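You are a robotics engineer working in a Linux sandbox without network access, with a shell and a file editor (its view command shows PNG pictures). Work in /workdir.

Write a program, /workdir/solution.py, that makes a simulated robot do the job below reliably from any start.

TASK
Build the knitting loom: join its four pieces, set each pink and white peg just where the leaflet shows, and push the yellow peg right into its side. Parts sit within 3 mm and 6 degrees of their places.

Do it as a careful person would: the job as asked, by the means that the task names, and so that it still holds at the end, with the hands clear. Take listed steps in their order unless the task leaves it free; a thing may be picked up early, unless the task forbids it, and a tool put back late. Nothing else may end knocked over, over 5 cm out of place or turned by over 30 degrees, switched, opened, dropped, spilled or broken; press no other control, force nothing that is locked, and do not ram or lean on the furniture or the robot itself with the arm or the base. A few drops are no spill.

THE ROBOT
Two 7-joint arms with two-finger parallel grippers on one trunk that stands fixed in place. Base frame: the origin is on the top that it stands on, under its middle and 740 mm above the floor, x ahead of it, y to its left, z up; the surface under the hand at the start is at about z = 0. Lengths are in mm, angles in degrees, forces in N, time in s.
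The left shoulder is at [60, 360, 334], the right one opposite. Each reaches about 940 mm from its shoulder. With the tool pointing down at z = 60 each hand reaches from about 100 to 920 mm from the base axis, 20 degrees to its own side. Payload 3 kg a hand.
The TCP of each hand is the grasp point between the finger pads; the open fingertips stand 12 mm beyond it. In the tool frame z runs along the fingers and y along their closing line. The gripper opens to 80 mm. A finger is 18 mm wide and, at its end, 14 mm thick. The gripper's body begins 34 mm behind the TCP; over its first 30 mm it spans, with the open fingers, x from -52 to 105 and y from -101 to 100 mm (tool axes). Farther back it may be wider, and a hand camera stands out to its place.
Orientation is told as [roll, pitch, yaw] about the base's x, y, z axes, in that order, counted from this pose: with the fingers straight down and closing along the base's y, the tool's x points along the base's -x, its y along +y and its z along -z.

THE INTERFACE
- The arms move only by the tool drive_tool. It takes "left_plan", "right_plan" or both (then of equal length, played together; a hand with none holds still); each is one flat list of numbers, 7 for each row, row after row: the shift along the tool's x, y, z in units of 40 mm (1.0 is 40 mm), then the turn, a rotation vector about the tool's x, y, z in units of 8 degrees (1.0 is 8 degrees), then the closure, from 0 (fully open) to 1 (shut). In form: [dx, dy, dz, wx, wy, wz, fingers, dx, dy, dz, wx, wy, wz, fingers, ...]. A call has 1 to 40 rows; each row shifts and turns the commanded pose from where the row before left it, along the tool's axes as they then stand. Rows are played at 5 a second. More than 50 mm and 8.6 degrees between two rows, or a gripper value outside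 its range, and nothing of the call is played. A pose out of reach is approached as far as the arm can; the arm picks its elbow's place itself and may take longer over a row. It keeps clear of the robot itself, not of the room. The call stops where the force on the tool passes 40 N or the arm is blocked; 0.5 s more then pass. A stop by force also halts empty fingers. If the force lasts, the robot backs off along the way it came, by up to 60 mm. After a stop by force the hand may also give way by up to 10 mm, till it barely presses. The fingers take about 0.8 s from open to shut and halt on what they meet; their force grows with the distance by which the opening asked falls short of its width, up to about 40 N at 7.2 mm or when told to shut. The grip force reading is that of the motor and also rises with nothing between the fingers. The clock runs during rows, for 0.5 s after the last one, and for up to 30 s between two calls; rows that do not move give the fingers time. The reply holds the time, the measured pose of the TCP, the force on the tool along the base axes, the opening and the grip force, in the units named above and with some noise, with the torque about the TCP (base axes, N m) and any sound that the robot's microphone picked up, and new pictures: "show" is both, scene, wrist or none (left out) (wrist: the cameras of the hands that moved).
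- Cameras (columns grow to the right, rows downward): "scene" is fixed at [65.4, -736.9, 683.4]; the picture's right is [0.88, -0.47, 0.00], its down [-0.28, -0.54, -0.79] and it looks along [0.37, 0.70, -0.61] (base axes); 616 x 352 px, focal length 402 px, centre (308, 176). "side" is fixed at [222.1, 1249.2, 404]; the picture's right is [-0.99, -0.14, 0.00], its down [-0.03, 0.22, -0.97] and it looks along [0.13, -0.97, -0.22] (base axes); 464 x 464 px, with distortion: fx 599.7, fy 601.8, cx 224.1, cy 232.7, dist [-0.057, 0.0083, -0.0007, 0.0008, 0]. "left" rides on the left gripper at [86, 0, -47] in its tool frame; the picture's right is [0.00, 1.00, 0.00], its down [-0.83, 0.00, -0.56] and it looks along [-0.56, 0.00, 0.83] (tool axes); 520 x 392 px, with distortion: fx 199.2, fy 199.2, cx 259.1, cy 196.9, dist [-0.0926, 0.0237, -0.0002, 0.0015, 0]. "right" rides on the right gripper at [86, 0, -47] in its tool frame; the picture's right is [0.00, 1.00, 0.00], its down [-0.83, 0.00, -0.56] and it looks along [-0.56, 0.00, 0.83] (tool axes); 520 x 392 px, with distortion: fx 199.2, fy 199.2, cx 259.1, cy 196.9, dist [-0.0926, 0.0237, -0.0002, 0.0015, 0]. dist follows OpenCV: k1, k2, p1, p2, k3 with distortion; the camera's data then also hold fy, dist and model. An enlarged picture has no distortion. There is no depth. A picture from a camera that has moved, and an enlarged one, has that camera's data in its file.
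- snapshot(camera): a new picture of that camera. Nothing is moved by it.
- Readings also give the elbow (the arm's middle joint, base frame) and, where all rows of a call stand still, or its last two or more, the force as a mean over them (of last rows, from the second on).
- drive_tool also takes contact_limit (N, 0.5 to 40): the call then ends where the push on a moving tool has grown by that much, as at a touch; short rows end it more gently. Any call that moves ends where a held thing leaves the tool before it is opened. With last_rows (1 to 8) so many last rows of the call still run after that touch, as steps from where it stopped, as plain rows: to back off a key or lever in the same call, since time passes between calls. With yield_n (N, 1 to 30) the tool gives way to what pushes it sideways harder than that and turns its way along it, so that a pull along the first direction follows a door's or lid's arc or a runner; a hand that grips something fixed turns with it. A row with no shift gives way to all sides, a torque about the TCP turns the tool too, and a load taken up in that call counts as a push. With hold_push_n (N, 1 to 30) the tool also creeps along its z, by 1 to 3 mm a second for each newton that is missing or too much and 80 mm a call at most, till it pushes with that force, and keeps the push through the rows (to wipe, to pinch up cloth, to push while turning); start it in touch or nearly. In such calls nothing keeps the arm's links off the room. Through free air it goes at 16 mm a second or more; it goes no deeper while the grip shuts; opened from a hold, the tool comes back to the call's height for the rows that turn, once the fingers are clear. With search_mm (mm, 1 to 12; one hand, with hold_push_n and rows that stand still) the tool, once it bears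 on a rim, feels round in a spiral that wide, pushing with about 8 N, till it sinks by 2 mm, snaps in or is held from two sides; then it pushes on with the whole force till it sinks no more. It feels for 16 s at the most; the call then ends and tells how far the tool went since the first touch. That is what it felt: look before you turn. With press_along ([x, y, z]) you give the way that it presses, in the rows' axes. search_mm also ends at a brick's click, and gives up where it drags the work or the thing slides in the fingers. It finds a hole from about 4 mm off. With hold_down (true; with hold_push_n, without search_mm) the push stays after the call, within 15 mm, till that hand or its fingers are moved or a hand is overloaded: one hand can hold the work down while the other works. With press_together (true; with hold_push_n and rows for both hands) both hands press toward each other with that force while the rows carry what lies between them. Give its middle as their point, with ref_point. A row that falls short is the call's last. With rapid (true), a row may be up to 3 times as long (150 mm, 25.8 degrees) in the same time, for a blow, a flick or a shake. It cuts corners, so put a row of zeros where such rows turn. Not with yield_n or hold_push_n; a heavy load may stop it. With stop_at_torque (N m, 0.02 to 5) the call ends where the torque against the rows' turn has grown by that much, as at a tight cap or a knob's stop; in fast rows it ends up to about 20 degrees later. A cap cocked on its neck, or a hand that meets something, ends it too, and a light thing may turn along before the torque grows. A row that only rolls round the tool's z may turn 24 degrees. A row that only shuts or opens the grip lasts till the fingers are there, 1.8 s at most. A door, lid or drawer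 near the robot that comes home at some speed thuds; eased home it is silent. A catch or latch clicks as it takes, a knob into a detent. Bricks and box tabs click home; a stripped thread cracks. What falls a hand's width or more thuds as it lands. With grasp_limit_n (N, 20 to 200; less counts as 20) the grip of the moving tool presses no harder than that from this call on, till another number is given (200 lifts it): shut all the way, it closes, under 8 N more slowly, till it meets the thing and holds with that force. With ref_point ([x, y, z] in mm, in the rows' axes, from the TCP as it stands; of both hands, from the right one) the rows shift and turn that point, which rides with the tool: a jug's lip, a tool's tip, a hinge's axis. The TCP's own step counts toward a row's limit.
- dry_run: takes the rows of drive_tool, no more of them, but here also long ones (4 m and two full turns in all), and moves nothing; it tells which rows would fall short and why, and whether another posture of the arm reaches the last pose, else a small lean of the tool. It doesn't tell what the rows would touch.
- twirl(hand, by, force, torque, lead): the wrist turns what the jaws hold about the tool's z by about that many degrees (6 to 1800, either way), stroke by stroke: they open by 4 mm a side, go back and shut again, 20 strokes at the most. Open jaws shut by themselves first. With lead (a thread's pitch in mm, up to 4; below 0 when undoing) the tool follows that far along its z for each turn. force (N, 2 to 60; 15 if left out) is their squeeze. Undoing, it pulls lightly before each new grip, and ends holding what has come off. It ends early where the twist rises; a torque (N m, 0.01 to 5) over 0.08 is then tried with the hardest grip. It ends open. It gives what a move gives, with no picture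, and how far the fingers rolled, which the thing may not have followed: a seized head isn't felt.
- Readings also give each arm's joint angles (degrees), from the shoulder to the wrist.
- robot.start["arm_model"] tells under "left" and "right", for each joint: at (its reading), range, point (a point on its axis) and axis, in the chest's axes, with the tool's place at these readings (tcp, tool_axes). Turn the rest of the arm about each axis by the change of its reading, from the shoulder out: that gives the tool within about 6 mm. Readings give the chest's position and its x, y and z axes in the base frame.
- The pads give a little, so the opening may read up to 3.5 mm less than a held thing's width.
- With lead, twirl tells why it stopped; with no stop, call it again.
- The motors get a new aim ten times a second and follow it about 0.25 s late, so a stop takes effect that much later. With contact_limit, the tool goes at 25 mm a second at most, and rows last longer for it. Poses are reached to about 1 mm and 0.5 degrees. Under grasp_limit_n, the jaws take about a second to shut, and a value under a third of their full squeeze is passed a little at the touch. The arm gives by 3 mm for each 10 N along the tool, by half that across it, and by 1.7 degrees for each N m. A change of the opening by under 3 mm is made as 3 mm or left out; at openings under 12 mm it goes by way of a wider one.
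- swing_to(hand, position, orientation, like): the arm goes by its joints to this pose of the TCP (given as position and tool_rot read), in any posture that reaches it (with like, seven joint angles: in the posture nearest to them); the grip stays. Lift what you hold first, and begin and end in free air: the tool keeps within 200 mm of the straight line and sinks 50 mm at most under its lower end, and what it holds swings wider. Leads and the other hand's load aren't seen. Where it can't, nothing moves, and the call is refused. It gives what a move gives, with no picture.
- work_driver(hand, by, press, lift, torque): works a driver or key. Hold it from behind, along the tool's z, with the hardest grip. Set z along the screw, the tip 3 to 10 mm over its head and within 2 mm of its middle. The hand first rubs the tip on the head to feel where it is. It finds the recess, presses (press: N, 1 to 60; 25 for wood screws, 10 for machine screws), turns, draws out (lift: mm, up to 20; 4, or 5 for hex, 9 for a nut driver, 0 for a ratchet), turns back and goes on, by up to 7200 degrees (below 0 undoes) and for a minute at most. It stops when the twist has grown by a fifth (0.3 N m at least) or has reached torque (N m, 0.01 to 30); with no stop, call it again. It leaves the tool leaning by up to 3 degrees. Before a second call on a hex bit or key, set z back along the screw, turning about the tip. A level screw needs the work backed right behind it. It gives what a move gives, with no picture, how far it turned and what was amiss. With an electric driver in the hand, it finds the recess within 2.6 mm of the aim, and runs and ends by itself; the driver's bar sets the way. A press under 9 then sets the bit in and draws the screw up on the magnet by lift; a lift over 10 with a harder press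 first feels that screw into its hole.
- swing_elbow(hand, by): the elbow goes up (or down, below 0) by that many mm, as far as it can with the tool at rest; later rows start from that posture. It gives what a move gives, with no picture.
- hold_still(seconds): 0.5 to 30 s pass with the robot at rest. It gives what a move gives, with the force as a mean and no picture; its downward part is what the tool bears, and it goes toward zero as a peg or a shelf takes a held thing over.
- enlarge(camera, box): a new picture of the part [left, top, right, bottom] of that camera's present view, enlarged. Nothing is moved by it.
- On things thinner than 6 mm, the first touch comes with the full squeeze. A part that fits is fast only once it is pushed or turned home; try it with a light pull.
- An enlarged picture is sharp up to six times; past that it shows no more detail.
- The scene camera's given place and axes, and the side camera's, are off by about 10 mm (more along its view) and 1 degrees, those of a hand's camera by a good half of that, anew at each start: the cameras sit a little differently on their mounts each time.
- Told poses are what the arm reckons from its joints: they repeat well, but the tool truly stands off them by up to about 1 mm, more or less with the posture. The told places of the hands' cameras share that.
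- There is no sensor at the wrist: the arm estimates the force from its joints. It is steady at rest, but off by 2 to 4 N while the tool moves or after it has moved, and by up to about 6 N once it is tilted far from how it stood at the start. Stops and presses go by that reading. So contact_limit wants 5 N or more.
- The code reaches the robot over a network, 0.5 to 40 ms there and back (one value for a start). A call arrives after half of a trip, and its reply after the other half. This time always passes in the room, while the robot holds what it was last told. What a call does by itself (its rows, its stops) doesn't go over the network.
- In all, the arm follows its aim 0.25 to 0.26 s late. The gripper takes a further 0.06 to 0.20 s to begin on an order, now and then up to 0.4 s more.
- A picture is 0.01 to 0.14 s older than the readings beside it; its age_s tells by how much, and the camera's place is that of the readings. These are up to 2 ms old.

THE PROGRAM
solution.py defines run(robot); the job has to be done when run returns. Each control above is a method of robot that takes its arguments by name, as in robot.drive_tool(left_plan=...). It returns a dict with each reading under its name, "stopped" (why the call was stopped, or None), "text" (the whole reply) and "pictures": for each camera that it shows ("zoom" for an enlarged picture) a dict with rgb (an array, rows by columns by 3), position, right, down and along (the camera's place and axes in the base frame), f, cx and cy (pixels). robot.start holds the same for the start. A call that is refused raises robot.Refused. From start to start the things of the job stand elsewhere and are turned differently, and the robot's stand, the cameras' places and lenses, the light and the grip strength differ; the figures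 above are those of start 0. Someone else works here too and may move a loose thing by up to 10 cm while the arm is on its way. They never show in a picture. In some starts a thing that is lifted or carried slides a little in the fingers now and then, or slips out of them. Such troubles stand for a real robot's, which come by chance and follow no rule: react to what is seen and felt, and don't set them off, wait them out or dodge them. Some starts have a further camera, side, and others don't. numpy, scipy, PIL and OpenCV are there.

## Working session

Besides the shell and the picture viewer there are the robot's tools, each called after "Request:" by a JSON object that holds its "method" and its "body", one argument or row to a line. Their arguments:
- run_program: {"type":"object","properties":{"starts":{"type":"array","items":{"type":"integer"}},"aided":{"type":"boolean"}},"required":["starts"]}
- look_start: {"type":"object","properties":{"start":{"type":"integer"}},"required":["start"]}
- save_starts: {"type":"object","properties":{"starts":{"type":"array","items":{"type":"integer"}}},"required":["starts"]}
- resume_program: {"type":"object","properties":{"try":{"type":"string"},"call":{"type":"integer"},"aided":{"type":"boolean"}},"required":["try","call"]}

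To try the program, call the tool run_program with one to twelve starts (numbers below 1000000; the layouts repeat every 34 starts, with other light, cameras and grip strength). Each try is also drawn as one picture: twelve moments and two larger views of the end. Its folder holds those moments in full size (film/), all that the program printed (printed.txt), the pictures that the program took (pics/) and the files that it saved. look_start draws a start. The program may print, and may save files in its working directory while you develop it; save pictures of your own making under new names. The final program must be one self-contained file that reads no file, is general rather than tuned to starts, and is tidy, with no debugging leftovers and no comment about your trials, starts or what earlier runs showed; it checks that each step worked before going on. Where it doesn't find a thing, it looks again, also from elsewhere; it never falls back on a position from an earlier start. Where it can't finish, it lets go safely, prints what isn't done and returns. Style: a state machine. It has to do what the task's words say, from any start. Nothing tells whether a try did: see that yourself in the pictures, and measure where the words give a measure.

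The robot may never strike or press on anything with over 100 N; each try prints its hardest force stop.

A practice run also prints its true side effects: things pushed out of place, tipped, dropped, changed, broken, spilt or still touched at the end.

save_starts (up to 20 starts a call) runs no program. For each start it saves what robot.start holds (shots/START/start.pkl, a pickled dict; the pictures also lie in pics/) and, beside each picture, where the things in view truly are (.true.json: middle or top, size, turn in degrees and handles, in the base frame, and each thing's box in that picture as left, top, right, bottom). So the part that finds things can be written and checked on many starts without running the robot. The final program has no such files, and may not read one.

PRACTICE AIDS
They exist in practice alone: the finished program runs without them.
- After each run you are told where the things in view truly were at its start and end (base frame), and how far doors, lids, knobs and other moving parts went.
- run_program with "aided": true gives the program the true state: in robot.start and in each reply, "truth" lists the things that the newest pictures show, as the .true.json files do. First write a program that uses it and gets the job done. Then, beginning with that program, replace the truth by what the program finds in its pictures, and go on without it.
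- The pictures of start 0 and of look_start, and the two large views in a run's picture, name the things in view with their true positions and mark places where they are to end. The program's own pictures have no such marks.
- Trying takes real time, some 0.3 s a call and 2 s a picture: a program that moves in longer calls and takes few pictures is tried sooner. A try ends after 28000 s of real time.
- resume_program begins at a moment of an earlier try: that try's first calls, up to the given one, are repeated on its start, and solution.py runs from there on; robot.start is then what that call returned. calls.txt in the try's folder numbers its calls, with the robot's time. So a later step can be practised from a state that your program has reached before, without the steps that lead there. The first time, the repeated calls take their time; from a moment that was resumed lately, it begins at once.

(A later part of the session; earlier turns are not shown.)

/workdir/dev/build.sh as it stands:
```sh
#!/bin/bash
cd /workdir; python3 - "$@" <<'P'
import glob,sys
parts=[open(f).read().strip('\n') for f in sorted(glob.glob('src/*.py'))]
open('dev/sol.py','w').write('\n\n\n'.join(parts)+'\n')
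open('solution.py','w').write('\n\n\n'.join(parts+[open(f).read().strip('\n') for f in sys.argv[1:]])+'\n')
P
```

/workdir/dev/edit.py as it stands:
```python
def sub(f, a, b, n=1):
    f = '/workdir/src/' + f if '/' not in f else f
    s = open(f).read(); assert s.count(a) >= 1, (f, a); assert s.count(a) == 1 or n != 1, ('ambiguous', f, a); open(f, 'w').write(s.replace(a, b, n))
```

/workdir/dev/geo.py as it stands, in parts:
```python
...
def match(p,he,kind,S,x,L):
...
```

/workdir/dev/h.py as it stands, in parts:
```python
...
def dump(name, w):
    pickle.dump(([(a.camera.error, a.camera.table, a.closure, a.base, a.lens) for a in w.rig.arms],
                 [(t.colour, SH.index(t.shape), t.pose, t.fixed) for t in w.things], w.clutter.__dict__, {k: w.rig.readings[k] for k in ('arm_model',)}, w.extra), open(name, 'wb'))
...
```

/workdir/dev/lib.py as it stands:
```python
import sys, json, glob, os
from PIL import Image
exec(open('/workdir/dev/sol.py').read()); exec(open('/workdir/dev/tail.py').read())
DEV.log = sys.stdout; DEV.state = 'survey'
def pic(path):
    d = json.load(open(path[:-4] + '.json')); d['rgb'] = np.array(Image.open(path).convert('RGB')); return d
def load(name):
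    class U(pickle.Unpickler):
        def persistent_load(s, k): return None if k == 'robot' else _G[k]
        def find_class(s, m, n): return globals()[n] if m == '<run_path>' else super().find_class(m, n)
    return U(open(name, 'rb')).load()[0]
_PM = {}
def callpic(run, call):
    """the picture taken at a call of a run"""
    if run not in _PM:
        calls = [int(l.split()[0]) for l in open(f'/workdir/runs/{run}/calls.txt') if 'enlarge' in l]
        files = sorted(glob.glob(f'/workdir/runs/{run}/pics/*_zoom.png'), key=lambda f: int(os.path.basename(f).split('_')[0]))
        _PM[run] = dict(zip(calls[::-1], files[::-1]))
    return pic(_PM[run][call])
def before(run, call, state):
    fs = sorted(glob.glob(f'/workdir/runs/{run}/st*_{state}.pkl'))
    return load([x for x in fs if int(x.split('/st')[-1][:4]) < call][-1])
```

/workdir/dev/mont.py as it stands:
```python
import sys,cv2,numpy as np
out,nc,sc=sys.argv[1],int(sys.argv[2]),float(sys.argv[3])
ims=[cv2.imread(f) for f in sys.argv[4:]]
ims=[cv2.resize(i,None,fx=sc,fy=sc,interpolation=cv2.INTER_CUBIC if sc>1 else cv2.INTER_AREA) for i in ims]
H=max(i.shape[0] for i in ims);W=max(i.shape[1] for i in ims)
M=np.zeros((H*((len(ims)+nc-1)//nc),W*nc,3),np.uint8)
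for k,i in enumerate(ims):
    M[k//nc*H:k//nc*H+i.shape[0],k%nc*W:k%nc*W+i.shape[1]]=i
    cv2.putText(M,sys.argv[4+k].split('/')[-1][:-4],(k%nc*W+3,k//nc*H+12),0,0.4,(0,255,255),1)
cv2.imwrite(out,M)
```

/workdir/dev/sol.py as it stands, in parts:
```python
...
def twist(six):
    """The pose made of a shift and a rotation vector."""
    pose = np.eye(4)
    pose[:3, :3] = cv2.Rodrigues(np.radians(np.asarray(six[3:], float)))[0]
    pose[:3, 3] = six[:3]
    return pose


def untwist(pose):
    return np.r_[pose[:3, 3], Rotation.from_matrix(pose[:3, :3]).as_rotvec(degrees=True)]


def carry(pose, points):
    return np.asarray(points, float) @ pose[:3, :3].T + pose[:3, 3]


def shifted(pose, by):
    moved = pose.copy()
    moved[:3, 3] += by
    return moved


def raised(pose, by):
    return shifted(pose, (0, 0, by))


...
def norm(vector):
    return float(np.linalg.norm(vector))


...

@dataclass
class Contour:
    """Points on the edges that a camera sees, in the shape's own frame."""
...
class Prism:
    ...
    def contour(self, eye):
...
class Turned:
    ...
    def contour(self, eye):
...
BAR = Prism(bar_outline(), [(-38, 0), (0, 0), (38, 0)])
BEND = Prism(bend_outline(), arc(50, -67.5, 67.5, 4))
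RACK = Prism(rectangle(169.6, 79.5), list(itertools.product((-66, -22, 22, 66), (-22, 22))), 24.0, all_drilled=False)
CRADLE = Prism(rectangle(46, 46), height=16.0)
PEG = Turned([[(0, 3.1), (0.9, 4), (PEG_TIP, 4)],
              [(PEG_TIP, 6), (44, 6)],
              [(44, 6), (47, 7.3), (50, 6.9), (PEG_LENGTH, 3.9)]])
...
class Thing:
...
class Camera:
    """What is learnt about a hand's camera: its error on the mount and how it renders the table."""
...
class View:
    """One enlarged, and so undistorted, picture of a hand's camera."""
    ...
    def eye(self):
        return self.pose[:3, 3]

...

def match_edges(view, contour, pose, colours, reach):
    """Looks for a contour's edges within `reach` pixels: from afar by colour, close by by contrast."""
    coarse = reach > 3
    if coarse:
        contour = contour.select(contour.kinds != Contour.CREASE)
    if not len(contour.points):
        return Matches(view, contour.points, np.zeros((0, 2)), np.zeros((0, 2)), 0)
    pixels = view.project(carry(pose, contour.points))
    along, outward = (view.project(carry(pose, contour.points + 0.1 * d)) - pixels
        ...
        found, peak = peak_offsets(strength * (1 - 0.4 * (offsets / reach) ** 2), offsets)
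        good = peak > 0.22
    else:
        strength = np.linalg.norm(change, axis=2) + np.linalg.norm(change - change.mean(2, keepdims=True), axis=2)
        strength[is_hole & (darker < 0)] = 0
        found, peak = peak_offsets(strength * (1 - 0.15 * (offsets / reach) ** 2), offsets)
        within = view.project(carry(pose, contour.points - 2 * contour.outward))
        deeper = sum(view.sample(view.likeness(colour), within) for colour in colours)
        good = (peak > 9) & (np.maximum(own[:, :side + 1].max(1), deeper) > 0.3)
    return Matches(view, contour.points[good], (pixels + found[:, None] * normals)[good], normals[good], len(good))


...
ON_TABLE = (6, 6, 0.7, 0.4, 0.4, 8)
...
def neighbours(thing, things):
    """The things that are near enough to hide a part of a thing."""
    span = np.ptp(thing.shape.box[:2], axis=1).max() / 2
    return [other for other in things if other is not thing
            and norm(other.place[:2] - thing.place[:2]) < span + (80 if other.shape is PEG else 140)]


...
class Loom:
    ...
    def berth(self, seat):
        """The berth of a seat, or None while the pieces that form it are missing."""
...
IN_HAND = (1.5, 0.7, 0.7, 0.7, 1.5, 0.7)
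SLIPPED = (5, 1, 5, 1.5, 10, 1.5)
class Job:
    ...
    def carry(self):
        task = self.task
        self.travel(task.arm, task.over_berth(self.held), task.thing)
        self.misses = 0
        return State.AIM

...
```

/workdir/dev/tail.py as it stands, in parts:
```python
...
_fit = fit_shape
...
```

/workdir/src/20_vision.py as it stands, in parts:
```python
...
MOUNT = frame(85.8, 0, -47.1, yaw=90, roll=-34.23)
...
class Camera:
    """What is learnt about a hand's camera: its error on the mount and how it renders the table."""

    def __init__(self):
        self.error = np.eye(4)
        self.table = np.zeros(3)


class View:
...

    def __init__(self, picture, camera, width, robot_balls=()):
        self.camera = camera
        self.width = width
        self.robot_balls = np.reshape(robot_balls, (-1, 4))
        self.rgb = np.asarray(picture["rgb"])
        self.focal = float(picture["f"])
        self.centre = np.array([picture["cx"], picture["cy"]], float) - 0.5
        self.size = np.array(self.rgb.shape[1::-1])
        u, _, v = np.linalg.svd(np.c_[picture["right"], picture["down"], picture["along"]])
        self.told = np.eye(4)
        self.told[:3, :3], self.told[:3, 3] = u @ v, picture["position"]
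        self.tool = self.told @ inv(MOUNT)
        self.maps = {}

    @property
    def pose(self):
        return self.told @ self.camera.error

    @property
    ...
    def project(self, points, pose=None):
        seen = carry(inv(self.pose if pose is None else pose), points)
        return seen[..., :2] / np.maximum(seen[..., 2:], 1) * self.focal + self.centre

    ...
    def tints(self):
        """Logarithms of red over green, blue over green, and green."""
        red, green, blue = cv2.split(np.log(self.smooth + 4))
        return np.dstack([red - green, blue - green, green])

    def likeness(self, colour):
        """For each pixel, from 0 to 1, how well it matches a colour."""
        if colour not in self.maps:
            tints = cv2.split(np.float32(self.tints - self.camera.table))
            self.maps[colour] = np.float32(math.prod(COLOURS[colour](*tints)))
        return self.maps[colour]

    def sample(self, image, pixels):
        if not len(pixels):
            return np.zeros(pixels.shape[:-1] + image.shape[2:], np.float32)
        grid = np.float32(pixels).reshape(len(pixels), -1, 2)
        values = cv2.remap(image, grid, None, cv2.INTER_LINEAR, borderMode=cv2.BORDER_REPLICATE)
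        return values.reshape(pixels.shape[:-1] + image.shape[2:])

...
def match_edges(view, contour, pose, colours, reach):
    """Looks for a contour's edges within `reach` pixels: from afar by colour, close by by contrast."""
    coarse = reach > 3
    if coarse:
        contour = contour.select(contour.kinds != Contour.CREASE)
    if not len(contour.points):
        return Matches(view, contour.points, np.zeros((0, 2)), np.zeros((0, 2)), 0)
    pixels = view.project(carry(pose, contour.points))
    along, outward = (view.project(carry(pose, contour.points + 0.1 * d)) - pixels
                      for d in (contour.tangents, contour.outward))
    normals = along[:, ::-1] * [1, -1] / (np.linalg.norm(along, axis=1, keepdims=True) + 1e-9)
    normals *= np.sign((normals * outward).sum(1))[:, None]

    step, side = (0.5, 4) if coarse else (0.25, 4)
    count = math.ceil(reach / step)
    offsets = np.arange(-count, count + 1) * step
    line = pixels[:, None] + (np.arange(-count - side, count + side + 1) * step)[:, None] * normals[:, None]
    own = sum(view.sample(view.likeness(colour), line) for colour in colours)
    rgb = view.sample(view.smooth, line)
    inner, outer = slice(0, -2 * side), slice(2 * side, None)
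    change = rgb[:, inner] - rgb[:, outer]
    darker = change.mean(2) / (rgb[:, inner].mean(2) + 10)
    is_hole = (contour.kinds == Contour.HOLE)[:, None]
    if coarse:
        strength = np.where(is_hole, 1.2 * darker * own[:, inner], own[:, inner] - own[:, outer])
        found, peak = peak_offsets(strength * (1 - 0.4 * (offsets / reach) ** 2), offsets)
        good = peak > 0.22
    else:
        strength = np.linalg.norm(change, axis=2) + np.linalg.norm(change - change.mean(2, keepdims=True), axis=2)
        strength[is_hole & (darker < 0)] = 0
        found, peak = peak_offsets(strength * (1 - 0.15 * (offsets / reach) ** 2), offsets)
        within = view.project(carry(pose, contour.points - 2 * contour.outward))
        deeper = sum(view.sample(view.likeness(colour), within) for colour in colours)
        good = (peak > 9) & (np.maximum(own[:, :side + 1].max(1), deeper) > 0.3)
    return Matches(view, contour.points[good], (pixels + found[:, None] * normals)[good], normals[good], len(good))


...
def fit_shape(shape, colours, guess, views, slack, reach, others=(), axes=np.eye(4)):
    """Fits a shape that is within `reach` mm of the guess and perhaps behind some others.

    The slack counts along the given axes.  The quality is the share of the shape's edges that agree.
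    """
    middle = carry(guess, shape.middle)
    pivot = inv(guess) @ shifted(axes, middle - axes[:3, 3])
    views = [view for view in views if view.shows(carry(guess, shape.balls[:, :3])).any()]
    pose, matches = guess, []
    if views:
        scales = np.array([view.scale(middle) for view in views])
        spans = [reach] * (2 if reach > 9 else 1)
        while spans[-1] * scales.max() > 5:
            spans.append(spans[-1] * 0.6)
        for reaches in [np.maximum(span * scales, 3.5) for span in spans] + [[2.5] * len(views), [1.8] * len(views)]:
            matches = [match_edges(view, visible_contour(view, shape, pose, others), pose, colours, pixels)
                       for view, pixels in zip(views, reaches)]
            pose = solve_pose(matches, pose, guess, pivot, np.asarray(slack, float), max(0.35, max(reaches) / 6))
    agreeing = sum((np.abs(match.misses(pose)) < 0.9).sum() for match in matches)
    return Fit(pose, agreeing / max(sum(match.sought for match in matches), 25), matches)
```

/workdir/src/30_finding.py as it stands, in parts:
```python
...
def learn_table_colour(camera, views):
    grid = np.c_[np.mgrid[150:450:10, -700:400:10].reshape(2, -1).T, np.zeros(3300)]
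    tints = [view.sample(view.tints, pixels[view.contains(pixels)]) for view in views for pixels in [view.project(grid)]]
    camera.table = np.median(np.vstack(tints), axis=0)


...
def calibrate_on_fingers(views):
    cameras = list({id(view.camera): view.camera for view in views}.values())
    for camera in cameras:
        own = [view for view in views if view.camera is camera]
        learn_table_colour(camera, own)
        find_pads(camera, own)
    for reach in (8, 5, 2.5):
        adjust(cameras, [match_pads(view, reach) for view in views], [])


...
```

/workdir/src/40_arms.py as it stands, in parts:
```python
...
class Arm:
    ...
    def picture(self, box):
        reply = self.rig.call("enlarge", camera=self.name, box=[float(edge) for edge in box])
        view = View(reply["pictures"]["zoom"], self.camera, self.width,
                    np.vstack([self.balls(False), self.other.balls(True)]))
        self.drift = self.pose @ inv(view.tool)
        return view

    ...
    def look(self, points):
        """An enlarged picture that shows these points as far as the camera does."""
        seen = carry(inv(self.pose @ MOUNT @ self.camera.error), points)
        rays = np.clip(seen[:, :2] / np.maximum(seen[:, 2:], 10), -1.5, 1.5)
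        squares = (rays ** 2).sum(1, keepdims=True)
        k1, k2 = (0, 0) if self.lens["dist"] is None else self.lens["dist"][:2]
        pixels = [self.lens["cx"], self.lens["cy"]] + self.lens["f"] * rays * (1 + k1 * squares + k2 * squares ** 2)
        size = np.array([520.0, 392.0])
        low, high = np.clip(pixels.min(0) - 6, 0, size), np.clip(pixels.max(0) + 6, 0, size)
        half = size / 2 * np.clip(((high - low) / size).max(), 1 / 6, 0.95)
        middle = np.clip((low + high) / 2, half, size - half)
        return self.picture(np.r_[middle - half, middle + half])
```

```bash
cd /workdir
cat > dev/bench_make.py <<'E'
"""collects peg-fit cases from logged runs into dev/bench.pkl (light: references to pictures)"""
exec(open('/workdir/dev/lib.py').read())
import re
cases=[]
for d in sorted(glob.glob('/workdir/runs/037*')):
    run=d.split('/')[-1]; L=open(d+'/log.txt').read().splitlines(); st=''
    sts=sorted(glob.glob(d+'/st*.pkl')); num=lambda f:int(f.split('/st')[-1][:4])
    for l in L:
        if re.match('[A-Z_]+ call',l): st=l.split()[0]; first=True
        m=re.search(r'fit (\d+) T (\S+) r (\S+) q (\S+) n (\d+) \[(.*?)\] \[(.*?)\]',l)
        if not m: continue
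        call=int(m[1]); r=float(m[3])
        if st=='FETCH':
            job=before(run,call,'fetch'); t=job.task; thing=t.thing; thing.pose=t.origin
            if r==3: thing.pose=last
            others=[o for o in neighbours(thing,job.things) if o.shape is not CRADLE]
            v=View(callpic(run,call),t.arm.camera,t.grasp.opening)
            slack=(*ON_TABLE[:5],0.1) if thing.upright else ON_TABLE
            if r==6: last=_fit(PEG,[thing.colour],thing.pose,[v],slack,6,others).pose
            c=dict(kind='far' if r==6 else 'close',guess=thing.pose,slack=slack,reach=r,axes=np.eye(4),width=t.grasp.opening)
        elif st=='AIM' and first:
            job=before(run,call,'carry'); t=job.task; thing=t.thing
            v=View(callpic(run,call),t.arm.camera,t.arm.width); thing.pose=v.tool@job.gripped
            others=neighbours(thing,job.loom.parts.values())
            c=dict(kind='hand',guess=thing.pose,slack=SLIPPED,reach=9,axes=v.tool,width=t.arm.width)
        elif st=='CHECK':
            nxt=[f for f in sts if num(f)>=call and ('choose' in f or 'recover' in f)][0]
            job=load(nxt); t=job.task; thing=t.thing
            others=[o for o in neighbours(thing,job.things) if o.shape is not CRADLE]
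            c=dict(kind='seat',guess=t.berth.pose,slack=(1,1,4,1,1,.1),reach=6,axes=t.berth.pose,width=t.grasp.opening) if t.berth.hosts else dict(kind='far',guess=t.berth.pose,slack=ON_TABLE,reach=6,axes=np.eye(4),width=t.grasp.opening)
        else: continue
        first=False
        if run.endswith('57') and t.arm.name=='right': continue
        c.update(run=run,call=call,colour=thing.colour,error=t.arm.camera.error,table=t.arm.camera.table,others=[({id(BAR):'BAR',id(BEND):'BEND',id(RACK):'RACK',id(PEG):'PEG',id(CRADLE):'CRADLE'}[id(o.shape)],o.colour,o.pose) for o in others])
        cases.append(c)
pickle.dump(cases,open('/workdir/dev/bench.pkl','wb')); print(Counter((c['kind'],c['colour']) for c in cases))
E
python3 dev/bench_make.py
cat > dev/bench.py <<'E'
exec(open('/workdir/dev/lib.py').read())
CASES=pickle.load(open('/workdir/dev/bench.pkl','rb'))
def setup(c):
    cam=Camera(); cam.error=c['error']; cam.table=c['table']
    return View(callpic(c['run'],c['call']),cam,c['width']), [Thing(globals()[s],col,p) for s,col,p in c['others']]
def pct(x): return np.percentile(x,[0,5,25,50,95,100]).round(2)
E
cat > dev/b1.py <<'E'
exec(open('/workdir/dev/bench.py').read())
import inspect
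src=open('/workdir/dev/sol.py').read(); src=src[src.index('def match_edges'):src.index('@dataclass\nclass Fit')]
V={'old':src,'nogate':src.replace("good = (peak > 9) & (np.maximum(own[:, :side + 1].max(1), deeper) > 0.3)","good = peak > 9"),
 'nogate6':src.replace("good = (peak > 9) & (np.maximum(own[:, :side + 1].max(1), deeper) > 0.3)","good = peak > 6"),
 'gate6':src.replace("peak > 9","peak > 6")}
F={}
for k,s in V.items(): exec(s); F[k]=match_edges
R={}
for c in CASES:
    if c['kind']=='hand' or c['colour']=='yellow': continue
    v,others=setup(c)
    side=np.cross(c['guess'][:3,2],c['guess'][:3,3]-v.eye); side[2]=0; side/=norm(side)
    for k in V:
        match_edges=F[k]
        f=_fit(PEG,[c['colour']],c['guess'],[v],c['slack'],c['reach'],others,c['axes'])
        g=_fit(PEG,[c['colour']],shifted(c['guess'],side*(19 if c['kind']!='close' else 5)),[v],c['slack'],c['reach'] if c['kind']!='close' else 1,others,c['axes'])
        R.setdefault((c['kind'],c['colour'],k),[]).append((f.quality,g.quality))
for k in sorted(R): a=np.array(R[k]); print(k,len(a),pct(a[:,0]),'neg',pct(a[:,1])[3:])
E
time python3 dev/b1.py
```

```text
Counter({('hand', 'pink'): 66, ('far', 'white'): 63, ('hand', 'white'): 57, ('far', 'pink'): 53, ('close', 'white'): 53, ('close', 'pink'): 51, ('seat', 'pink'): 49, ('seat', 'white'): 41, ('far', 'yellow'): 6, ('close', 'yellow'): 6, ('seat', 'yellow'): 6, ('hand', 'yellow'): 5})
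('close', 'pink', 'gate6') 51 [0.57 0.74 0.79 0.87 0.97 0.99] neg [0.11 0.29 0.79]
('close', 'pink', 'nogate') 51 [0.65 0.74 0.81 0.87 0.98 1.  ] neg [0.06 0.23 1.  ]
('close', 'pink', 'nogate6') 51 [0.65 0.74 0.81 0.87 0.98 1.  ] neg [0.13 0.31 1.  ]
('close', 'pink', 'old') 51 [0.57 0.74 0.79 0.87 0.97 0.99] neg [0.05 0.22 0.79]
('close', 'white', 'gate6') 53 [0.   0.53 0.71 0.83 0.99 1.  ] neg [0.13 0.3  0.75]
('close', 'white', 'nogate') 53 [0.   0.72 0.81 0.87 0.99 1.  ] neg [0.08 0.24 0.76]
('close', 'white', 'nogate6') 53 [0.   0.72 0.81 0.87 0.99 1.  ] neg [0.15 0.3  0.75]
('close', 'white', 'old') 53 [0.   0.53 0.71 0.83 0.99 1.  ] neg [0.06 0.24 0.76]
('far', 'pink', 'gate6') 53 [0.82 0.96 0.98 0.99 1.   1.  ] neg [0.   0.   0.07]
('far', 'pink', 'nogate') 53 [0.92 0.96 0.98 0.99 1.   1.  ] neg [0.   0.05 0.07]
('far', 'pink', 'nogate6') 53 [0.92 0.96 0.98 0.99 1.   1.  ] neg [0.02 0.08 0.09]
('far', 'pink', 'old') 53 [0.82 0.96 0.98 0.99 1.   1.  ] neg [0.   0.   0.05]
('far', 'white', 'gate6') 63 [0.54 0.79 0.96 0.99 1.   1.  ] neg [0.   0.05 0.08]
('far', 'white', 'nogate') 63 [0.51 0.87 0.98 0.99 1.   1.  ] neg [0.   0.08 0.1 ]
('far', 'white', 'nogate6') 63 [0.57 0.87 0.98 0.99 1.   1.  ] neg [0.01 0.11 0.15]
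('far', 'white', 'old') 63 [0.49 0.79 0.95 0.99 1.   1.  ] neg [0.   0.05 0.08]
('seat', 'pink', 'gate6') 49 [0.53 0.58 0.87 0.99 1.   1.  ] neg [0. 0. 0.]
('seat', 'pink', 'nogate') 49 [0.93 0.95 0.99 1.   1.   1.  ] neg [0.02 0.16 0.17]
('seat', 'pink', 'nogate6') 49 [0.93 0.95 0.99 1.   1.   1.  ] neg [0.06 0.17 0.24]
('seat', 'pink', 'old') 49 [0.53 0.58 0.87 0.99 1.   1.  ] neg [0. 0. 0.]
('seat', 'white', 'gate6') 41 [0.78 0.8  0.93 1.   1.   1.  ] neg [0. 0. 0.]
('seat', 'white', 'nogate') 41 [0.91 0.93 1.   1.   1.   1.  ] neg [0.07 0.21 0.26]
('seat', 'white', 'nogate6') 41 [0.91 0.93 1.   1.   1.   1.  ] neg [0.1  0.27 0.4 ]
('seat', 'white', 'old') 41 [0.78 0.8  0.93 1.   1.   1.  ] neg [0. 0. 0.]
real	1m11.289s
user	1m10.403s
sys	0m0.417s
```

```bash
cd /workdir && cat dev/edit.py && cat > dev/e1.py <<'E'
exec(open('/workdir/dev/edit.py').read())
sub('20_vision.py', '''    own = sum(view.sample(view.likeness(colour), line) for colour in colours)
    rgb = view.sample(view.smooth, line)
''','''    rgb = view.sample(view.smooth, line)
''')
sub('20_vision.py', '''    if coarse:
        strength = np.where(is_hole''','''    if coarse:
        own = sum(view.sample(view.likeness(colour), line) for colour in colours)
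        strength = np.where(is_hole''')
sub('20_vision.py', '''        within = view.project(carry(pose, contour.points - 2 * contour.outward))
        deeper = sum(view.sample(view.likeness(colour), within) for colour in colours)
        good = (peak > 9) & (np.maximum(own[:, :side + 1].max(1), deeper) > 0.3)
''','''        good = peak > 9
''')
sub('20_vision.py', '''    """Fits a shape that is within `reach` mm of the guess and perhaps behind some others.

''','''    """Fits a shape that is within `reach` mm of the guess, or a few pixels if that is 0, and perhaps behind others.

''')
sub('20_vision.py', '''        spans = [reach] * (2 if reach > 9 else 1)
        while spans[-1] * scales.max() > 5:''','''        spans = [reach] * math.ceil(reach / 9)
        while spans and spans[-1] * scales.max() > 5:''')
# told mount
sub('20_vision.py', '''    """What is learnt about a hand's camera: its error on the mount and how it renders the table."""

    def __init__(self):
        self.error''','''    """What is learnt about a hand's camera: where it is told to sit, the error of that, and the table's tints."""

    def __init__(self):
        self.mount = MOUNT
        self.error''')
sub('20_vision.py', '''    def __init__(self, picture, camera, width, robot_balls=()):
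        self.camera = camera
''','''    def __init__(self, picture, camera, reading, width, robot_balls=()):
        self.camera = camera
        self.reading = reading
''')
sub('20_vision.py', '''        self.tool = self.told @ inv(MOUNT)
        self.maps = {}
''','''        self.maps = {}

    @property
    def tool(self):
        return self.told @ inv(self.camera.mount)
''')
sub('30_finding.py', '''        learn_table_colour(camera, own)
''','''        camera.mount = MOUNT @ twist(np.mean([untwist(inv(view.reading @ MOUNT) @ view.told) for view in own], axis=0))
        learn_table_colour(camera, own)
''')
sub('40_arms.py', 'self.camera, self.width,\n', 'self.camera, self.pose, self.width,\n')
sub('40_arms.py', 'inv(self.pose @ MOUNT @ self.camera.error)', 'inv(self.pose @ self.camera.mount @ self.camera.error)')
E
python3 dev/e1.py && bash dev/build.sh dev/tail.py && sed -i "s/cam,c\['width'\])/cam,None,c['width'])/" dev/bench.py && cat > dev/b2.py <<'E'
exec(open('/workdir/dev/bench.py').read())
R={}
for c in CASES:
    if c['kind']!='hand': continue
    v,others=setup(c); g=c['guess']; T=c['axes']
    def tip(f): return T[:3,:3].T@(f.pose[:3,3]-g[:3,3])
    f0=_fit(PEG,[c['colour']],g,[v],IN_HAND,0,others,T)
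    f2=_fit(PEG,[c['colour']],g,[v],IN_HAND,2,others,T)
    f9=_fit(PEG,[c['colour']],g,[v],SLIPPED,9,others,T)
    qs=[_fit(PEG,[c['colour']],raised(g,s),[v],IN_HAND,0,others,T) for s in (-6,-4,-2,-1,1,2,4)]
    R.setdefault(c['colour'],[]).append([f0.quality,f2.quality,f9.quality,*tip(f0),*tip(f2),*[f.quality for f in qs],*[norm(f.pose[:3,3]-f0.pose[:3,3]) for f in qs]])
    if f0.quality<0.75: print(c['run'],c['call'],c['colour'],round(f0.quality,2),tip(f0),round(f2.quality,2),tip(f2),round(f9.quality,2),tip(f9),[round(float(f.quality),2) for f in qs])
for k,a in R.items():
    a=np.array(a); print(k)
    for n,i in zip(('q0','q2','q9','x0','y0','z0','x2','y2','z2',-6,-4,-2,-1,1,2,4,'d-6','d-4','d-2','d-1','d1','d2','d4'),range(99)): print('  ',n,pct(a[:,i]))
E
python3 dev/b2.py
```

```text
def sub(f, a, b, n=1):
    f = '/workdir/src/' + f if '/' not in f else f
    s = open(f).read(); assert s.count(a) >= 1, (f, a); assert s.count(a) == 1 or n != 1, ('ambiguous', f, a); open(f, 'w').write(s.replace(a, b, n))
037_start44 206 pink 0.68 [ 0.74 -0.15 -0.39] 0.83 [-0.13 -0.19 -0.03] 0.82 [-0.32 -0.22  0.18] [0.23, 0.24, 0.34, 0.71, 0.63, 0.47, 0.35]
037_start48 629 white 0.38 [-0.32 -0.72  0.5 ] 0.81 [-0.5  -0.99  0.13] 0.86 [-0.98 -1.    0.58] [0.23, 0.01, 0.33, 0.62, 0.33, 0.3, 0.24]
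037_start56 467 pink 0.63 [-1.12  0.31  0.71] 0.95 [ 0.23  0.14 -0.61] 0.95 [ 0.29  0.12 -0.65] [0.21, 0.35, 0.41, 0.5, 0.95, 0.92, 0.33]
037_start56 614 white 0.31 [0.31 0.44 0.01] 0.44 [ 2.02  0.25 -0.56] 0.91 [3.05 0.2  4.19] [0.83, 0.49, 0.46, 0.36, 0.25, 0.2, 0.28]
037_start56 838 yellow 0.32 [ 0.81 -0.07  0.74] 0.97 [0.48 0.18 1.02] 1.0 [0.02 0.17 1.28] [0.23, 0.14, 1.0, 1.0, 0.15, 0.08, 0.09]
037_start63 533 white 0.7 [ 0.23 -0.13 -0.52] 0.93 [ 1.09 -0.24  0.25] 0.89 [ 1.44 -0.54  0.66] [0.32, 0.34, 0.44, 0.6, 0.77, 0.89, 0.47]
pink
   q0 [0.63 0.83 0.93 0.97 1.   1.  ]
   q2 [0.68 0.84 0.93 0.97 1.   1.  ]
   q9 [0.58 0.64 0.84 0.94 1.   1.  ]
   x0 [-1.32 -1.   -0.59 -0.23  0.44  0.74]
   y0 [-0.3  -0.24 -0.09 -0.01  0.18  0.36]
   z0 [-0.7  -0.58 -0.29  0.    0.45  0.71]
   x2 [-1.37 -0.86 -0.53 -0.26  0.49  0.71]
   y2 [-0.29 -0.24 -0.09 -0.01  0.18  0.38]
   z2 [-1.34 -0.59 -0.23 -0.01  0.51  1.12]
   -6 [0.14 0.17 0.19 0.25 0.4  0.53]
   -4 [0.13 0.23 0.26 0.31 0.52 0.55]
   -2 [0.29 0.35 0.41 0.46 0.68 0.75]
   -1 [0.5  0.56 0.68 0.76 1.   1.  ]
   1 [0.48 0.61 0.72 0.92 1.   1.  ]
   2 [0.35 0.37 0.45 0.54 0.71 0.92]
   4 [0.2  0.26 0.32 0.35 0.47 0.64]
   d-6 [5.24 5.68 5.82 6.   6.62 6.96]
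   d-4 [3.1  3.31 3.61 3.89 4.7  5.12]
   d-2 [1.19 1.3  1.69 1.99 3.74 4.31]
   d-1 [0.19 0.23 0.64 1.29 2.27 2.66]
   d1 [0.07 0.09 0.18 0.34 1.83 3.04]
   d2 [0.65 1.16 1.82 2.39 3.92 4.16]
   d4 [2.54 3.69 4.07 4.39 5.37 6.16]
white
   q0 [0.31 0.75 0.87 0.94 1.   1.  ]
   q2 [0.44 0.77 0.87 0.93 1.   1.  ]
   q9 [0.29 0.45 0.83 0.89 0.99 1.  ]
   x0 [-1.62 -1.22 -0.72 -0.45  0.25  1.06]
   y0 [-0.72 -0.16 -0.03  0.08  0.31  0.54]
   z0 [-0.52 -0.24  0.1   0.4   0.68  1.05]
   x2 [-1.33 -0.91 -0.72 -0.51  0.56  2.02]
   y2 [-0.99 -0.18 -0.03  0.07  0.29  0.54]
   z2 [-0.63 -0.34  0.09  0.3   0.7   1.15]
   -6 [0.1  0.17 0.25 0.3  0.49 0.83]
   -4 [0.01 0.21 0.34 0.39 0.53 0.58]
   -2 [0.27 0.34 0.41 0.46 0.68 0.77]
   -1 [0.36 0.55 0.72 0.8  0.98 1.  ]
   1 [0.25 0.57 0.66 0.77 0.99 1.  ]
   2 [0.2  0.3  0.41 0.51 0.69 0.89]
   4 [0.16 0.23 0.32 0.37 0.47 0.49]
   d-6 [5.07 5.28 5.61 5.83 6.67 7.44]
   d-4 [2.89 3.35 3.75 3.99 4.84 5.12]
   d-2 [0.86 1.28 1.82 1.95 3.31 4.37]
   d-1 [0.17 0.24 0.49 0.86 1.8  2.1 ]
   d1 [0.05 0.14 0.38 0.85 2.04 2.47]
   d2 [0.9  1.6  2.04 2.41 4.11 4.22]
   d4 [1.61 3.64 4.06 4.49 5.55 5.79]
yellow
   q0 [0.32 0.45 0.98 1.   1.   1.  ]
   q2 [0.97 0.97 0.98 1.   1.   1.  ]
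   q9 [0.98 0.99 1.   1.   1.   1.  ]
   x0 [-0.4  -0.37 -0.27 -0.17  0.62  0.81]
   y0 [-0.11 -0.1  -0.07 -0.05 -0.01  0.  ]
   z0 [-0.33 -0.27 -0.04 -0.04  0.59  0.74]
   x2 [-0.49 -0.45 -0.29 -0.21  0.35  0.48]
   y2 [-0.12 -0.11 -0.06 -0.05  0.14  0.18]
   z2 [-0.26 -0.22 -0.03 -0.01  0.81  1.02]
   -6 [0.05 0.05 0.06 0.13 0.22 0.23]
   -4 [0.11 0.12 0.14 0.2  0.32 0.34]
   -2 [0.2  0.21 0.26 0.32 0.87 1.  ]
   -1 [0.74 0.74 0.75 0.84 0.98 1.  ]
   1 [0.15 0.32 0.97 1.   1.   1.  ]
   2 [0.08 0.1  0.16 0.21 0.27 0.28]
   4 [0.05 0.06 0.08 0.09 0.13 0.14]
   d-6 [5.92 5.93 5.99 6.24 6.45 6.48]
   d-4 [3.57 3.66 4.03 4.07 4.86 4.93]
   d-2 [0.98 1.04 1.27 1.28 1.97 2.03]
   d-1 [0.38 0.39 0.44 0.52 1.   1.04]
   d1 [0.27 0.28 0.32 0.39 1.49 1.72]
   d2 [1.4  1.45 1.63 1.63 2.78 3.  ]
   d4 [3.87 3.88 3.9  4.05 4.43 4.49]
```

```bash
cd /workdir && awk '/CHOOSE call 289/{p=1} p{print} /CHOOSE call 353/{exit}' runs/037_start57/log.txt | grep -v "G \(purple+\|teal r 2 \|purple r 2 \)" | cut -c1-130 | head -62; python3 dev/sum.py 037_start44 | grep -n "ee"
```

```text
CHOOSE call 289 clock 416.5 real 824
  task pink peg [ 172. -190.   11.] -> pink peg 7 [316. 154.   9.] left cost 0.61 pick [-78. 562.  45. -26.   0.  -0.] put [-39. 3
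FETCH call 290 clock 416.5 real 827
      fit 293 T pink r 6 q 1.0 n 86 [-0.19  2.28  0.2 ] [-0.23 -0.33  0.  ]
      fit 296 T pink r 3 q 0.57 n 107 [ 0.03 -0.08 -0.4 ] [-0.03  0.1   0.  ]
CARRY call 298 clock 430.0 real 836
AIM call 299 clock 434.6 real 841
      fit 300 T pink r 9 q 0.84 n 76 [-0.03  0.   -0.15] [ 0.1  -0.24 -0.  ]
ENTER call 300 clock 434.6 real 842
      fit 302 T pink r 2 q 0.92 n 77 [ 0.42  0.01 -0.46] [ 0.17  0.02 -0.01]
      fit 302 G teal r 2.5 q 0.87 n 170 [ 0.19 -0.24 -0.26] [0.14 0.13 0.04]
    meas [-0.79  0.51 17.5  -0.08  0.18  0.14] F [-0.4 -0.3  1.5] w 11.2
      fit 304 T pink r 2 q 0.96 n 76 [ 0.02  0.04 -0.23] [0.07 0.39 0.  ]
      fit 304 G teal r 2.5 q 0.88 n 176 [ 0.05 -0.09 -0.17] [ 0.12  0.12 -0.07]
    meas [ 0.64 -0.25 17.47  0.04  0.58  0.19] F [-1.1 -0.2  1.1] w 11.2
      fit 306 T pink r 2 q 0.92 n 77 [ 0.29 -0.01 -0.38] [0.21 0.19 0.01]
      fit 306 G teal r 2.5 q 0.86 n 174 [-0.02 -0.05 -0.18] [-0.03  0.1  -0.08]
    meas [-0.35 -0.01 16.43 -0.01  0.02  0.28] F [0.7 0.5 0. ] w 11.2
    ! 307 drive_tool stopped in row 5 (left hand): the force on the tool changed by as much as was asked; the commanded pose now l
      fit 308 T pink r 2 q 0.98 n 62 [-0.39 -0.02  0.02] [ 0.11  0.78 -0.05]
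      fit 308 G teal r 2.5 q 0.86 n 163 [ 0.49 -0.09 -0.38] [0.04 0.17 0.01]
    meas [-0.11  0.04 12.4   0.2   0.59 -0.1 ] F [0.3 1.9 0.6] w 11.2
AIM call 309 clock 443.2 real 854
      fit 310 T pink r 9 q 0.94 n 77 [ 0.12  0.   -0.31] [ 0.2  -0.21  0.01]
ENTER call 310 clock 443.2 real 855
      fit 312 T pink r 2 q 0.91 n 77 [ 0.52  0.03 -0.49] [ 0.22 -0.07  0.04]
      fit 312 G teal r 2.5 q 0.86 n 173 [ 0.01  0.26 -0.23] [ 0.22  0.15 -0.01]
    meas [-0.32 -0.07 17.56 -0.05 -0.05 -0.34] F [0.3 0.4 0.2] w 11.2
    ! 313 drive_tool stopped in row 5 (left hand): the force on the tool changed by as much as was asked; the commanded pose now l
      fit 314 T pink r 2 q 0.97 n 73 [-0.09  0.   -0.18] [0.15 0.33 0.01]
      fit 314 G teal r 2.5 q 0.82 n 169 [ 0.22 -0.3  -0.07] [-0.03  0.12 -0.08]
    meas [ 0.27  0.19 13.04  0.09  0.61 -0.21] F [-0.7  1.5  0.8] w 11.2
AIM call 315 clock 448.7 real 863
      fit 316 T pink r 9 q 0.83 n 77 [ 0.4   0.02 -0.43] [ 0.22 -0.33 -0.19]
ENTER call 316 clock 448.7 real 864
      fit 318 T pink r 2 q 0.91 n 77 [ 0.27 -0.02 -0.37] [0.22 0.25 0.01]
      fit 318 G teal r 2.5 q 0.85 n 172 [ 0.1  -0.02 -0.03] [ 0.16  0.15 -0.07]
    meas [-0.65 -0.33 17.35 -0.19  0.8  -0.22] F [0.4 0.4 0.3] w 11.2
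      fit 320 T pink r 2 q 0.9 n 77 [ 0.26  0.02 -0.37] [ 0.13  0.13 -0.  ]
      fit 320 G teal r 2.5 q 0.87 n 175 [ 0.01 -0.17 -0.17] [0.11 0.13 0.08]
    meas [ 0.56 -0.07 17.39 -0.    0.29 -0.31] F [0.  0.7 0.4] w 11.2
    ! 321 drive_tool stopped in row 4 (left hand): the force on the tool changed by as much as was asked; the commanded pose now l
      fit 322 T pink r 2 q 0.99 n 74 [-0.02 -0.03 -0.2 ] [ 0.17  0.3  -0.02]
      fit 322 G teal r 2.5 q 0.83 n 170 [ 0.22 -0.16 -0.09] [ 0.06  0.16 -0.  ]
    meas [ 0.92  0.1  13.75  0.02  0.49 -0.27] F [-0.1  0.6 -0.5] w 11.2
AIM call 323 clock 455.2 real 873
      fit 324 T pink r 9 q 0.93 n 76 [ 0.22  0.04 -0.34] [ 0.15 -0.06 -0.07]
ENTER call 324 clock 455.2 real 874
      fit 326 T pink r 2 q 0.96 n 77 [ 0.18  0.01 -0.34] [ 0.1   0.29 -0.02]
      fit 326 G teal r 2.5 q 0.87 n 174 [-0.03 -0.01 -0.13] [ 0.12  0.13 -0.02]
    meas [-0.4  -0.19 17.66 -0.07  0.41  0.12] F [-0.4  0.   0.2] w 11.2
    ! 327 drive_tool stopped in row 5 (left hand): the force on the tool changed by as much as was asked; the commanded pose now l
      fit 328 T pink r 2 q 0.95 n 65 [-0.07 -0.01 -0.2 ] [0.13 0.33 0.01]
      fit 328 G teal r 2.5 q 0.8 n 166 [ 0.48 -0.18 -0.08] [ 0.02  0.09 -0.  ]
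    meas [ 0.05  0.01 12.88 -0.09  0.56  0.09] F [ 0.2  0.2 -0.2] w 11.2
AIM call 329 clock 460.9 real 882
      fit 330 T pink r 9 q 0.91 n 76 [-0.14 -0.02 -0.14] [ 0.11 -0.01 -0.27]
ENTER call 330 clock 460.9 real 883
      fit 332 T pink r 2 q 0.92 n 76 [ 0.12  0.02 -0.3 ] [0.07 0.43 0.01]
      fit 332 G teal r 2.5 q 0.87 n 174 [ 0.   -0.1  -0.02] [0.07 0.15 0.01]
    meas [-0.5  -0.15 17.82 -0.02  0.58 -0.06] F [-0.1  0.   0.8] w 11.2
      fit 334 T pink r 2 q 0.96 n 77 [ 0.12 -0.01 -0.33] [ 0.15  0.28 -0.03]
14: 272 pink peg 4 l c0.9 L0/0 eeeeeee ok 0.89
22: 521 white peg 5 r c0.5 L-0/0 eee ok 0.3
```

```bash
cd /workdir && awk '/CHOOSE call 289/{p=1} p{print} /CHOOSE call 353/{exit}' runs/037_start57/log.txt | grep "meas\|ENTER\|    !\|SEAT" | sed 's/drive_tool stopped in \(row [0-9]*\).*got/\1/' | cut -c1-130 | tail -16; echo; awk '/CHOOSE call 272/{p=1} p{print} /^RELEASE/{if(p)exit}' runs/037_start44/log.txt | grep "meas\|ENTER\|    !\|SEAT\|T pink r 9" | sed 's/drive_tool stopped in \(row [0-9]*\).*got/\1/' | cut -c1-130; python3 dev/mont.py /tmp/m.png 2 0.9 runs/037_start57/d0306* runs/037_start57/d0308* runs/037_start57/d0322* runs/037_start57/d0328*
```

```text
    ! 327 row 5  [[0.0, 0.4, -0.6], [0.2, 0.2, -0.2]]
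    meas [ 0.05  0.01 12.88 -0.09  0.56  0.09] F [ 0.2  0.2 -0.2] w 11.2
ENTER call 330 clock 460.9 real 883
    meas [-0.5  -0.15 17.82 -0.02  0.58 -0.06] F [-0.1  0.   0.8] w 11.2
    meas [-0.21 -0.29 16.91  0.03 -0.06  0.03] F [0.7 0.  0.7] w 11.2
    meas [-0.44  0.7  16.81 -0.09 -0.09 -0.04] F [ 0.9 -0.6  0.1] w 11.2
    ! 337 row 5  [[0.1, 0.4, -0.6], [0.2, -1.0, 1.0]]
    meas [-0.2   0.37 12.4   0.14  0.57  0.1 ] F [ 0.2 -1.   1. ] w 11.2
ENTER call 340 clock 469.4 real 897
    meas [-0.1  -0.35 16.99  0.32  1.27 -0.09] F [1.6 0.  0.6] w 11.2
    meas [-0.28 -0.44 17.06 -0.07  0.6  -0.02] F [ 1.8 -0.9  0.1] w 11.2
    meas [-0.46 -0.02  5.53  0.04  0.83 -0.17] F [ 0.2 -0.2 -0.7] w 11.2
SEAT call 346 clock 475.3 real 905
    meas [-0.43 -0.08  5.5  -0.08  1.07 -0.15] F [ 0.2 -0.2 -0.7] w 11.2
    ! 348 row 5  [[0.2, 0.4, -0.6], [1.4, 0.5, 1.0]]
    meas [-0.67 -0.08  0.74  0.18  0.77 -0.19] F [1.4 0.5 1. ] w 11.2

      fit 282 T pink r 9 q 0.63 n 71 [-5.   -0.32  3.43] [0.24 2.52 0.08]
ENTER call 282 clock 397.3 real 809
    meas [ 0.23  0.55 17.14 -0.31  0.52  0.07] F [-1.7 -1.2  0.1] w 11.3
    meas [ 0.62  0.32 16.65 -0.31  0.22  0.03] F [-1.6 -1.3 -0.5] w 11.3
    meas [-0.52 -0.06 16.96  0.18  0.14  0.05] F [-0.4 -1.5  0.9] w 11.3
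    meas [-0.64  0.24 16.86  0.21  0.25  0.06] F [-0.3 -0.8  0.2] w 11.3
    meas [-0.1  -0.23 16.5  -0.31 -0.02  0.06] F [-0.3  0.   1.5] w 11.3
    ! 293 row 8  [[1.1, 0.2, -1.0], [-1.4, 0.2, 1.2]]
    meas [ 0.58 -0.04 11.67 -0.16 -0.06 -0.62] F [-1.4  0.2  1.2] w 11.3
      fit 296 T pink r 9 q 0.62 n 69 [-0.4   0.03  0.28] [-0.16  0.53  0.1 ]
ENTER call 296 clock 408.8 real 828
    meas [-0.56  0.17 17.83 -0.24 -0.35  0.28] F [-1.3  0.3  0. ] w 11.3
    meas [ 0.6   0.37 16.42 -0.38  0.61 -0.2 ] F [-0.2 -0.9  0.2] w 11.3
    meas [ 0.14 -0.83 16.19  0.25 -0.04 -0.28] F [-0.9 -1.6  0.9] w 11.3
    meas [-0.1   0.2  15.94 -0.12  0.31  0.34] F [-0.5 -1.6  0.7] w 11.3
    ! 305 row 6  [[1.1, 0.0, -1.0], [0.1, -0.9, 0.4]]
    meas [-0.14 -0.15 11.25 -0.21  0.44  0.27] F [ 0.1 -0.9  0.4] w 11.3
      fit 308 T pink r 9 q 0.68 n 74 [ 0.39  0.03 -0.3 ] [-0.13 -0.06  0.28]
ENTER call 308 clock 418.4 real 844
    meas [ 0.29  0.2  17.02  0.4   0.63 -0.02] F [ 0.6 -0.2  1.5] w 11.3
    meas [ 0.91 -0.01 15.49 -0.12  0.94 -0.09] F [-0.6 -0.4  0.7] w 11.3
    ! 313 row 7  [[1.2, 0.1, -0.9], [-1.7, -0.6, 2.2]]
    meas [ 1.67  0.12 10.23  0.14  0.68 -0.27] F [-1.7 -0.6  2.2] w 11.3
      fit 316 T pink r 9 q 0.62 n 72 [-0.17  0.03  0.15] [-0.12  0.23  0.14]
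ENTER call 316 clock 426.3 real 857
    meas [-0.25 -0.28 16.87 -0.09  0.54  0.24] F [-0.7 -1.3  0.7] w 11.3
    meas [-1.08 -0.46 17.14  0.09  0.26  0.11] F [-0.5 -1.2  0.9] w 11.3
    ! 321 row 8  [[1.1, 0.2, -0.9], [-0.7, 0.1, 0.0]]
    meas [-0.28  0.63 11.24  0.04  0.34 -0.21] F [-0.7  0.1  0. ] w 11.3
      fit 324 T pink r 9 q 0.61 n 72 [-1.   -0.04  0.66] [-0.17  0.74 -0.04]
ENTER call 324 clock 433.8 real 869
    meas [-1.51  0.48 18.54  0.01 -0.59 -0.17] F [ 0.3  0.2 -0.2] w 11.3
    meas [ 0.    0.32 16.9  -0.12 -0.75 -0.24] F [ 0.3 -0.7  0.1] w 11.3
    meas [ 0.88  0.66 15.99 -0.08  0.46  0.08] F [ 0.2 -1.3  1.2] w 11.3
    meas [-0.44  0.39 16.21 -0.12  0.18  0.17] F [ 0.5 -1.1  0.5] w 11.3
    meas [-0.24  1.35 15.97  0.1  -0.01  0.13] F [-0.3 -1.1  0.3] w 11.3
    ! 335 row 7  [[1.0, 0.0, -0.9], [0.2, -0.4, -1.0]]
    meas [-0.78  1.65 11.41  0.13  0.38  0.27] F [ 0.2 -0.4 -1. ] w 11.3
      fit 338 T pink r 9 q 0.63 n 71 [-0.55  0.03  0.43] [-0.19  0.48  0.08]
ENTER call 338 clock 444.9 real 886
    meas [-0.68 -0.74 17.84  0.12  0.87 -0.2 ] F [-0.6 -0.7  1.3] w 11.3
    meas [-1.41 -0.61 17.84  0.22 -0.5   0.29] F [-0.5 -0.6  1.3] w 11.3
    meas [ 0.34 -0.48 15.76  0.04 -0.27 -0.3 ] F [-0.5 -0.9  0.2] w 11.3
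    ! 345 row 7  [[1.0, 0.0, -1.0], [-1.0, -0.6, 0.9]]
    meas [ 2.19  0.22  9.81  0.12  0.28 -0.59] F [-1.  -0.6  0.9] w 11.3
      fit 348 T pink r 9 q 0.57 n 69 [-1.22 -0.05  0.78] [-0.27  1.15  0.01]
ENTER call 348 clock 454.2 real 903
    meas [-1.21  0.25 18.45 -0.04 -0.75 -0.03] F [-1.3  1.2  0.7] w 11.3
    meas [ 2.08  0.11 16.48 -0.07 -0.87 -0.06] F [-0.4  0.2  0.3] w 11.3
    meas [ 3.14 -0.59  5.92  0.35 -0.47 -0.05] F [-0.7  0.3  0.1] w 11.3
SEAT call 354 clock 460.3 real 912
    meas [ 3.93 -0.49  5.7   0.26 -0.61 -0.27] F [-0.7  0.3  0.1] w 11.3
    meas [ 4.59 -0.05 -1.77  0.15 -0.56 -0.86] F [-0.7 -0.4  3.4] w 11.3
```

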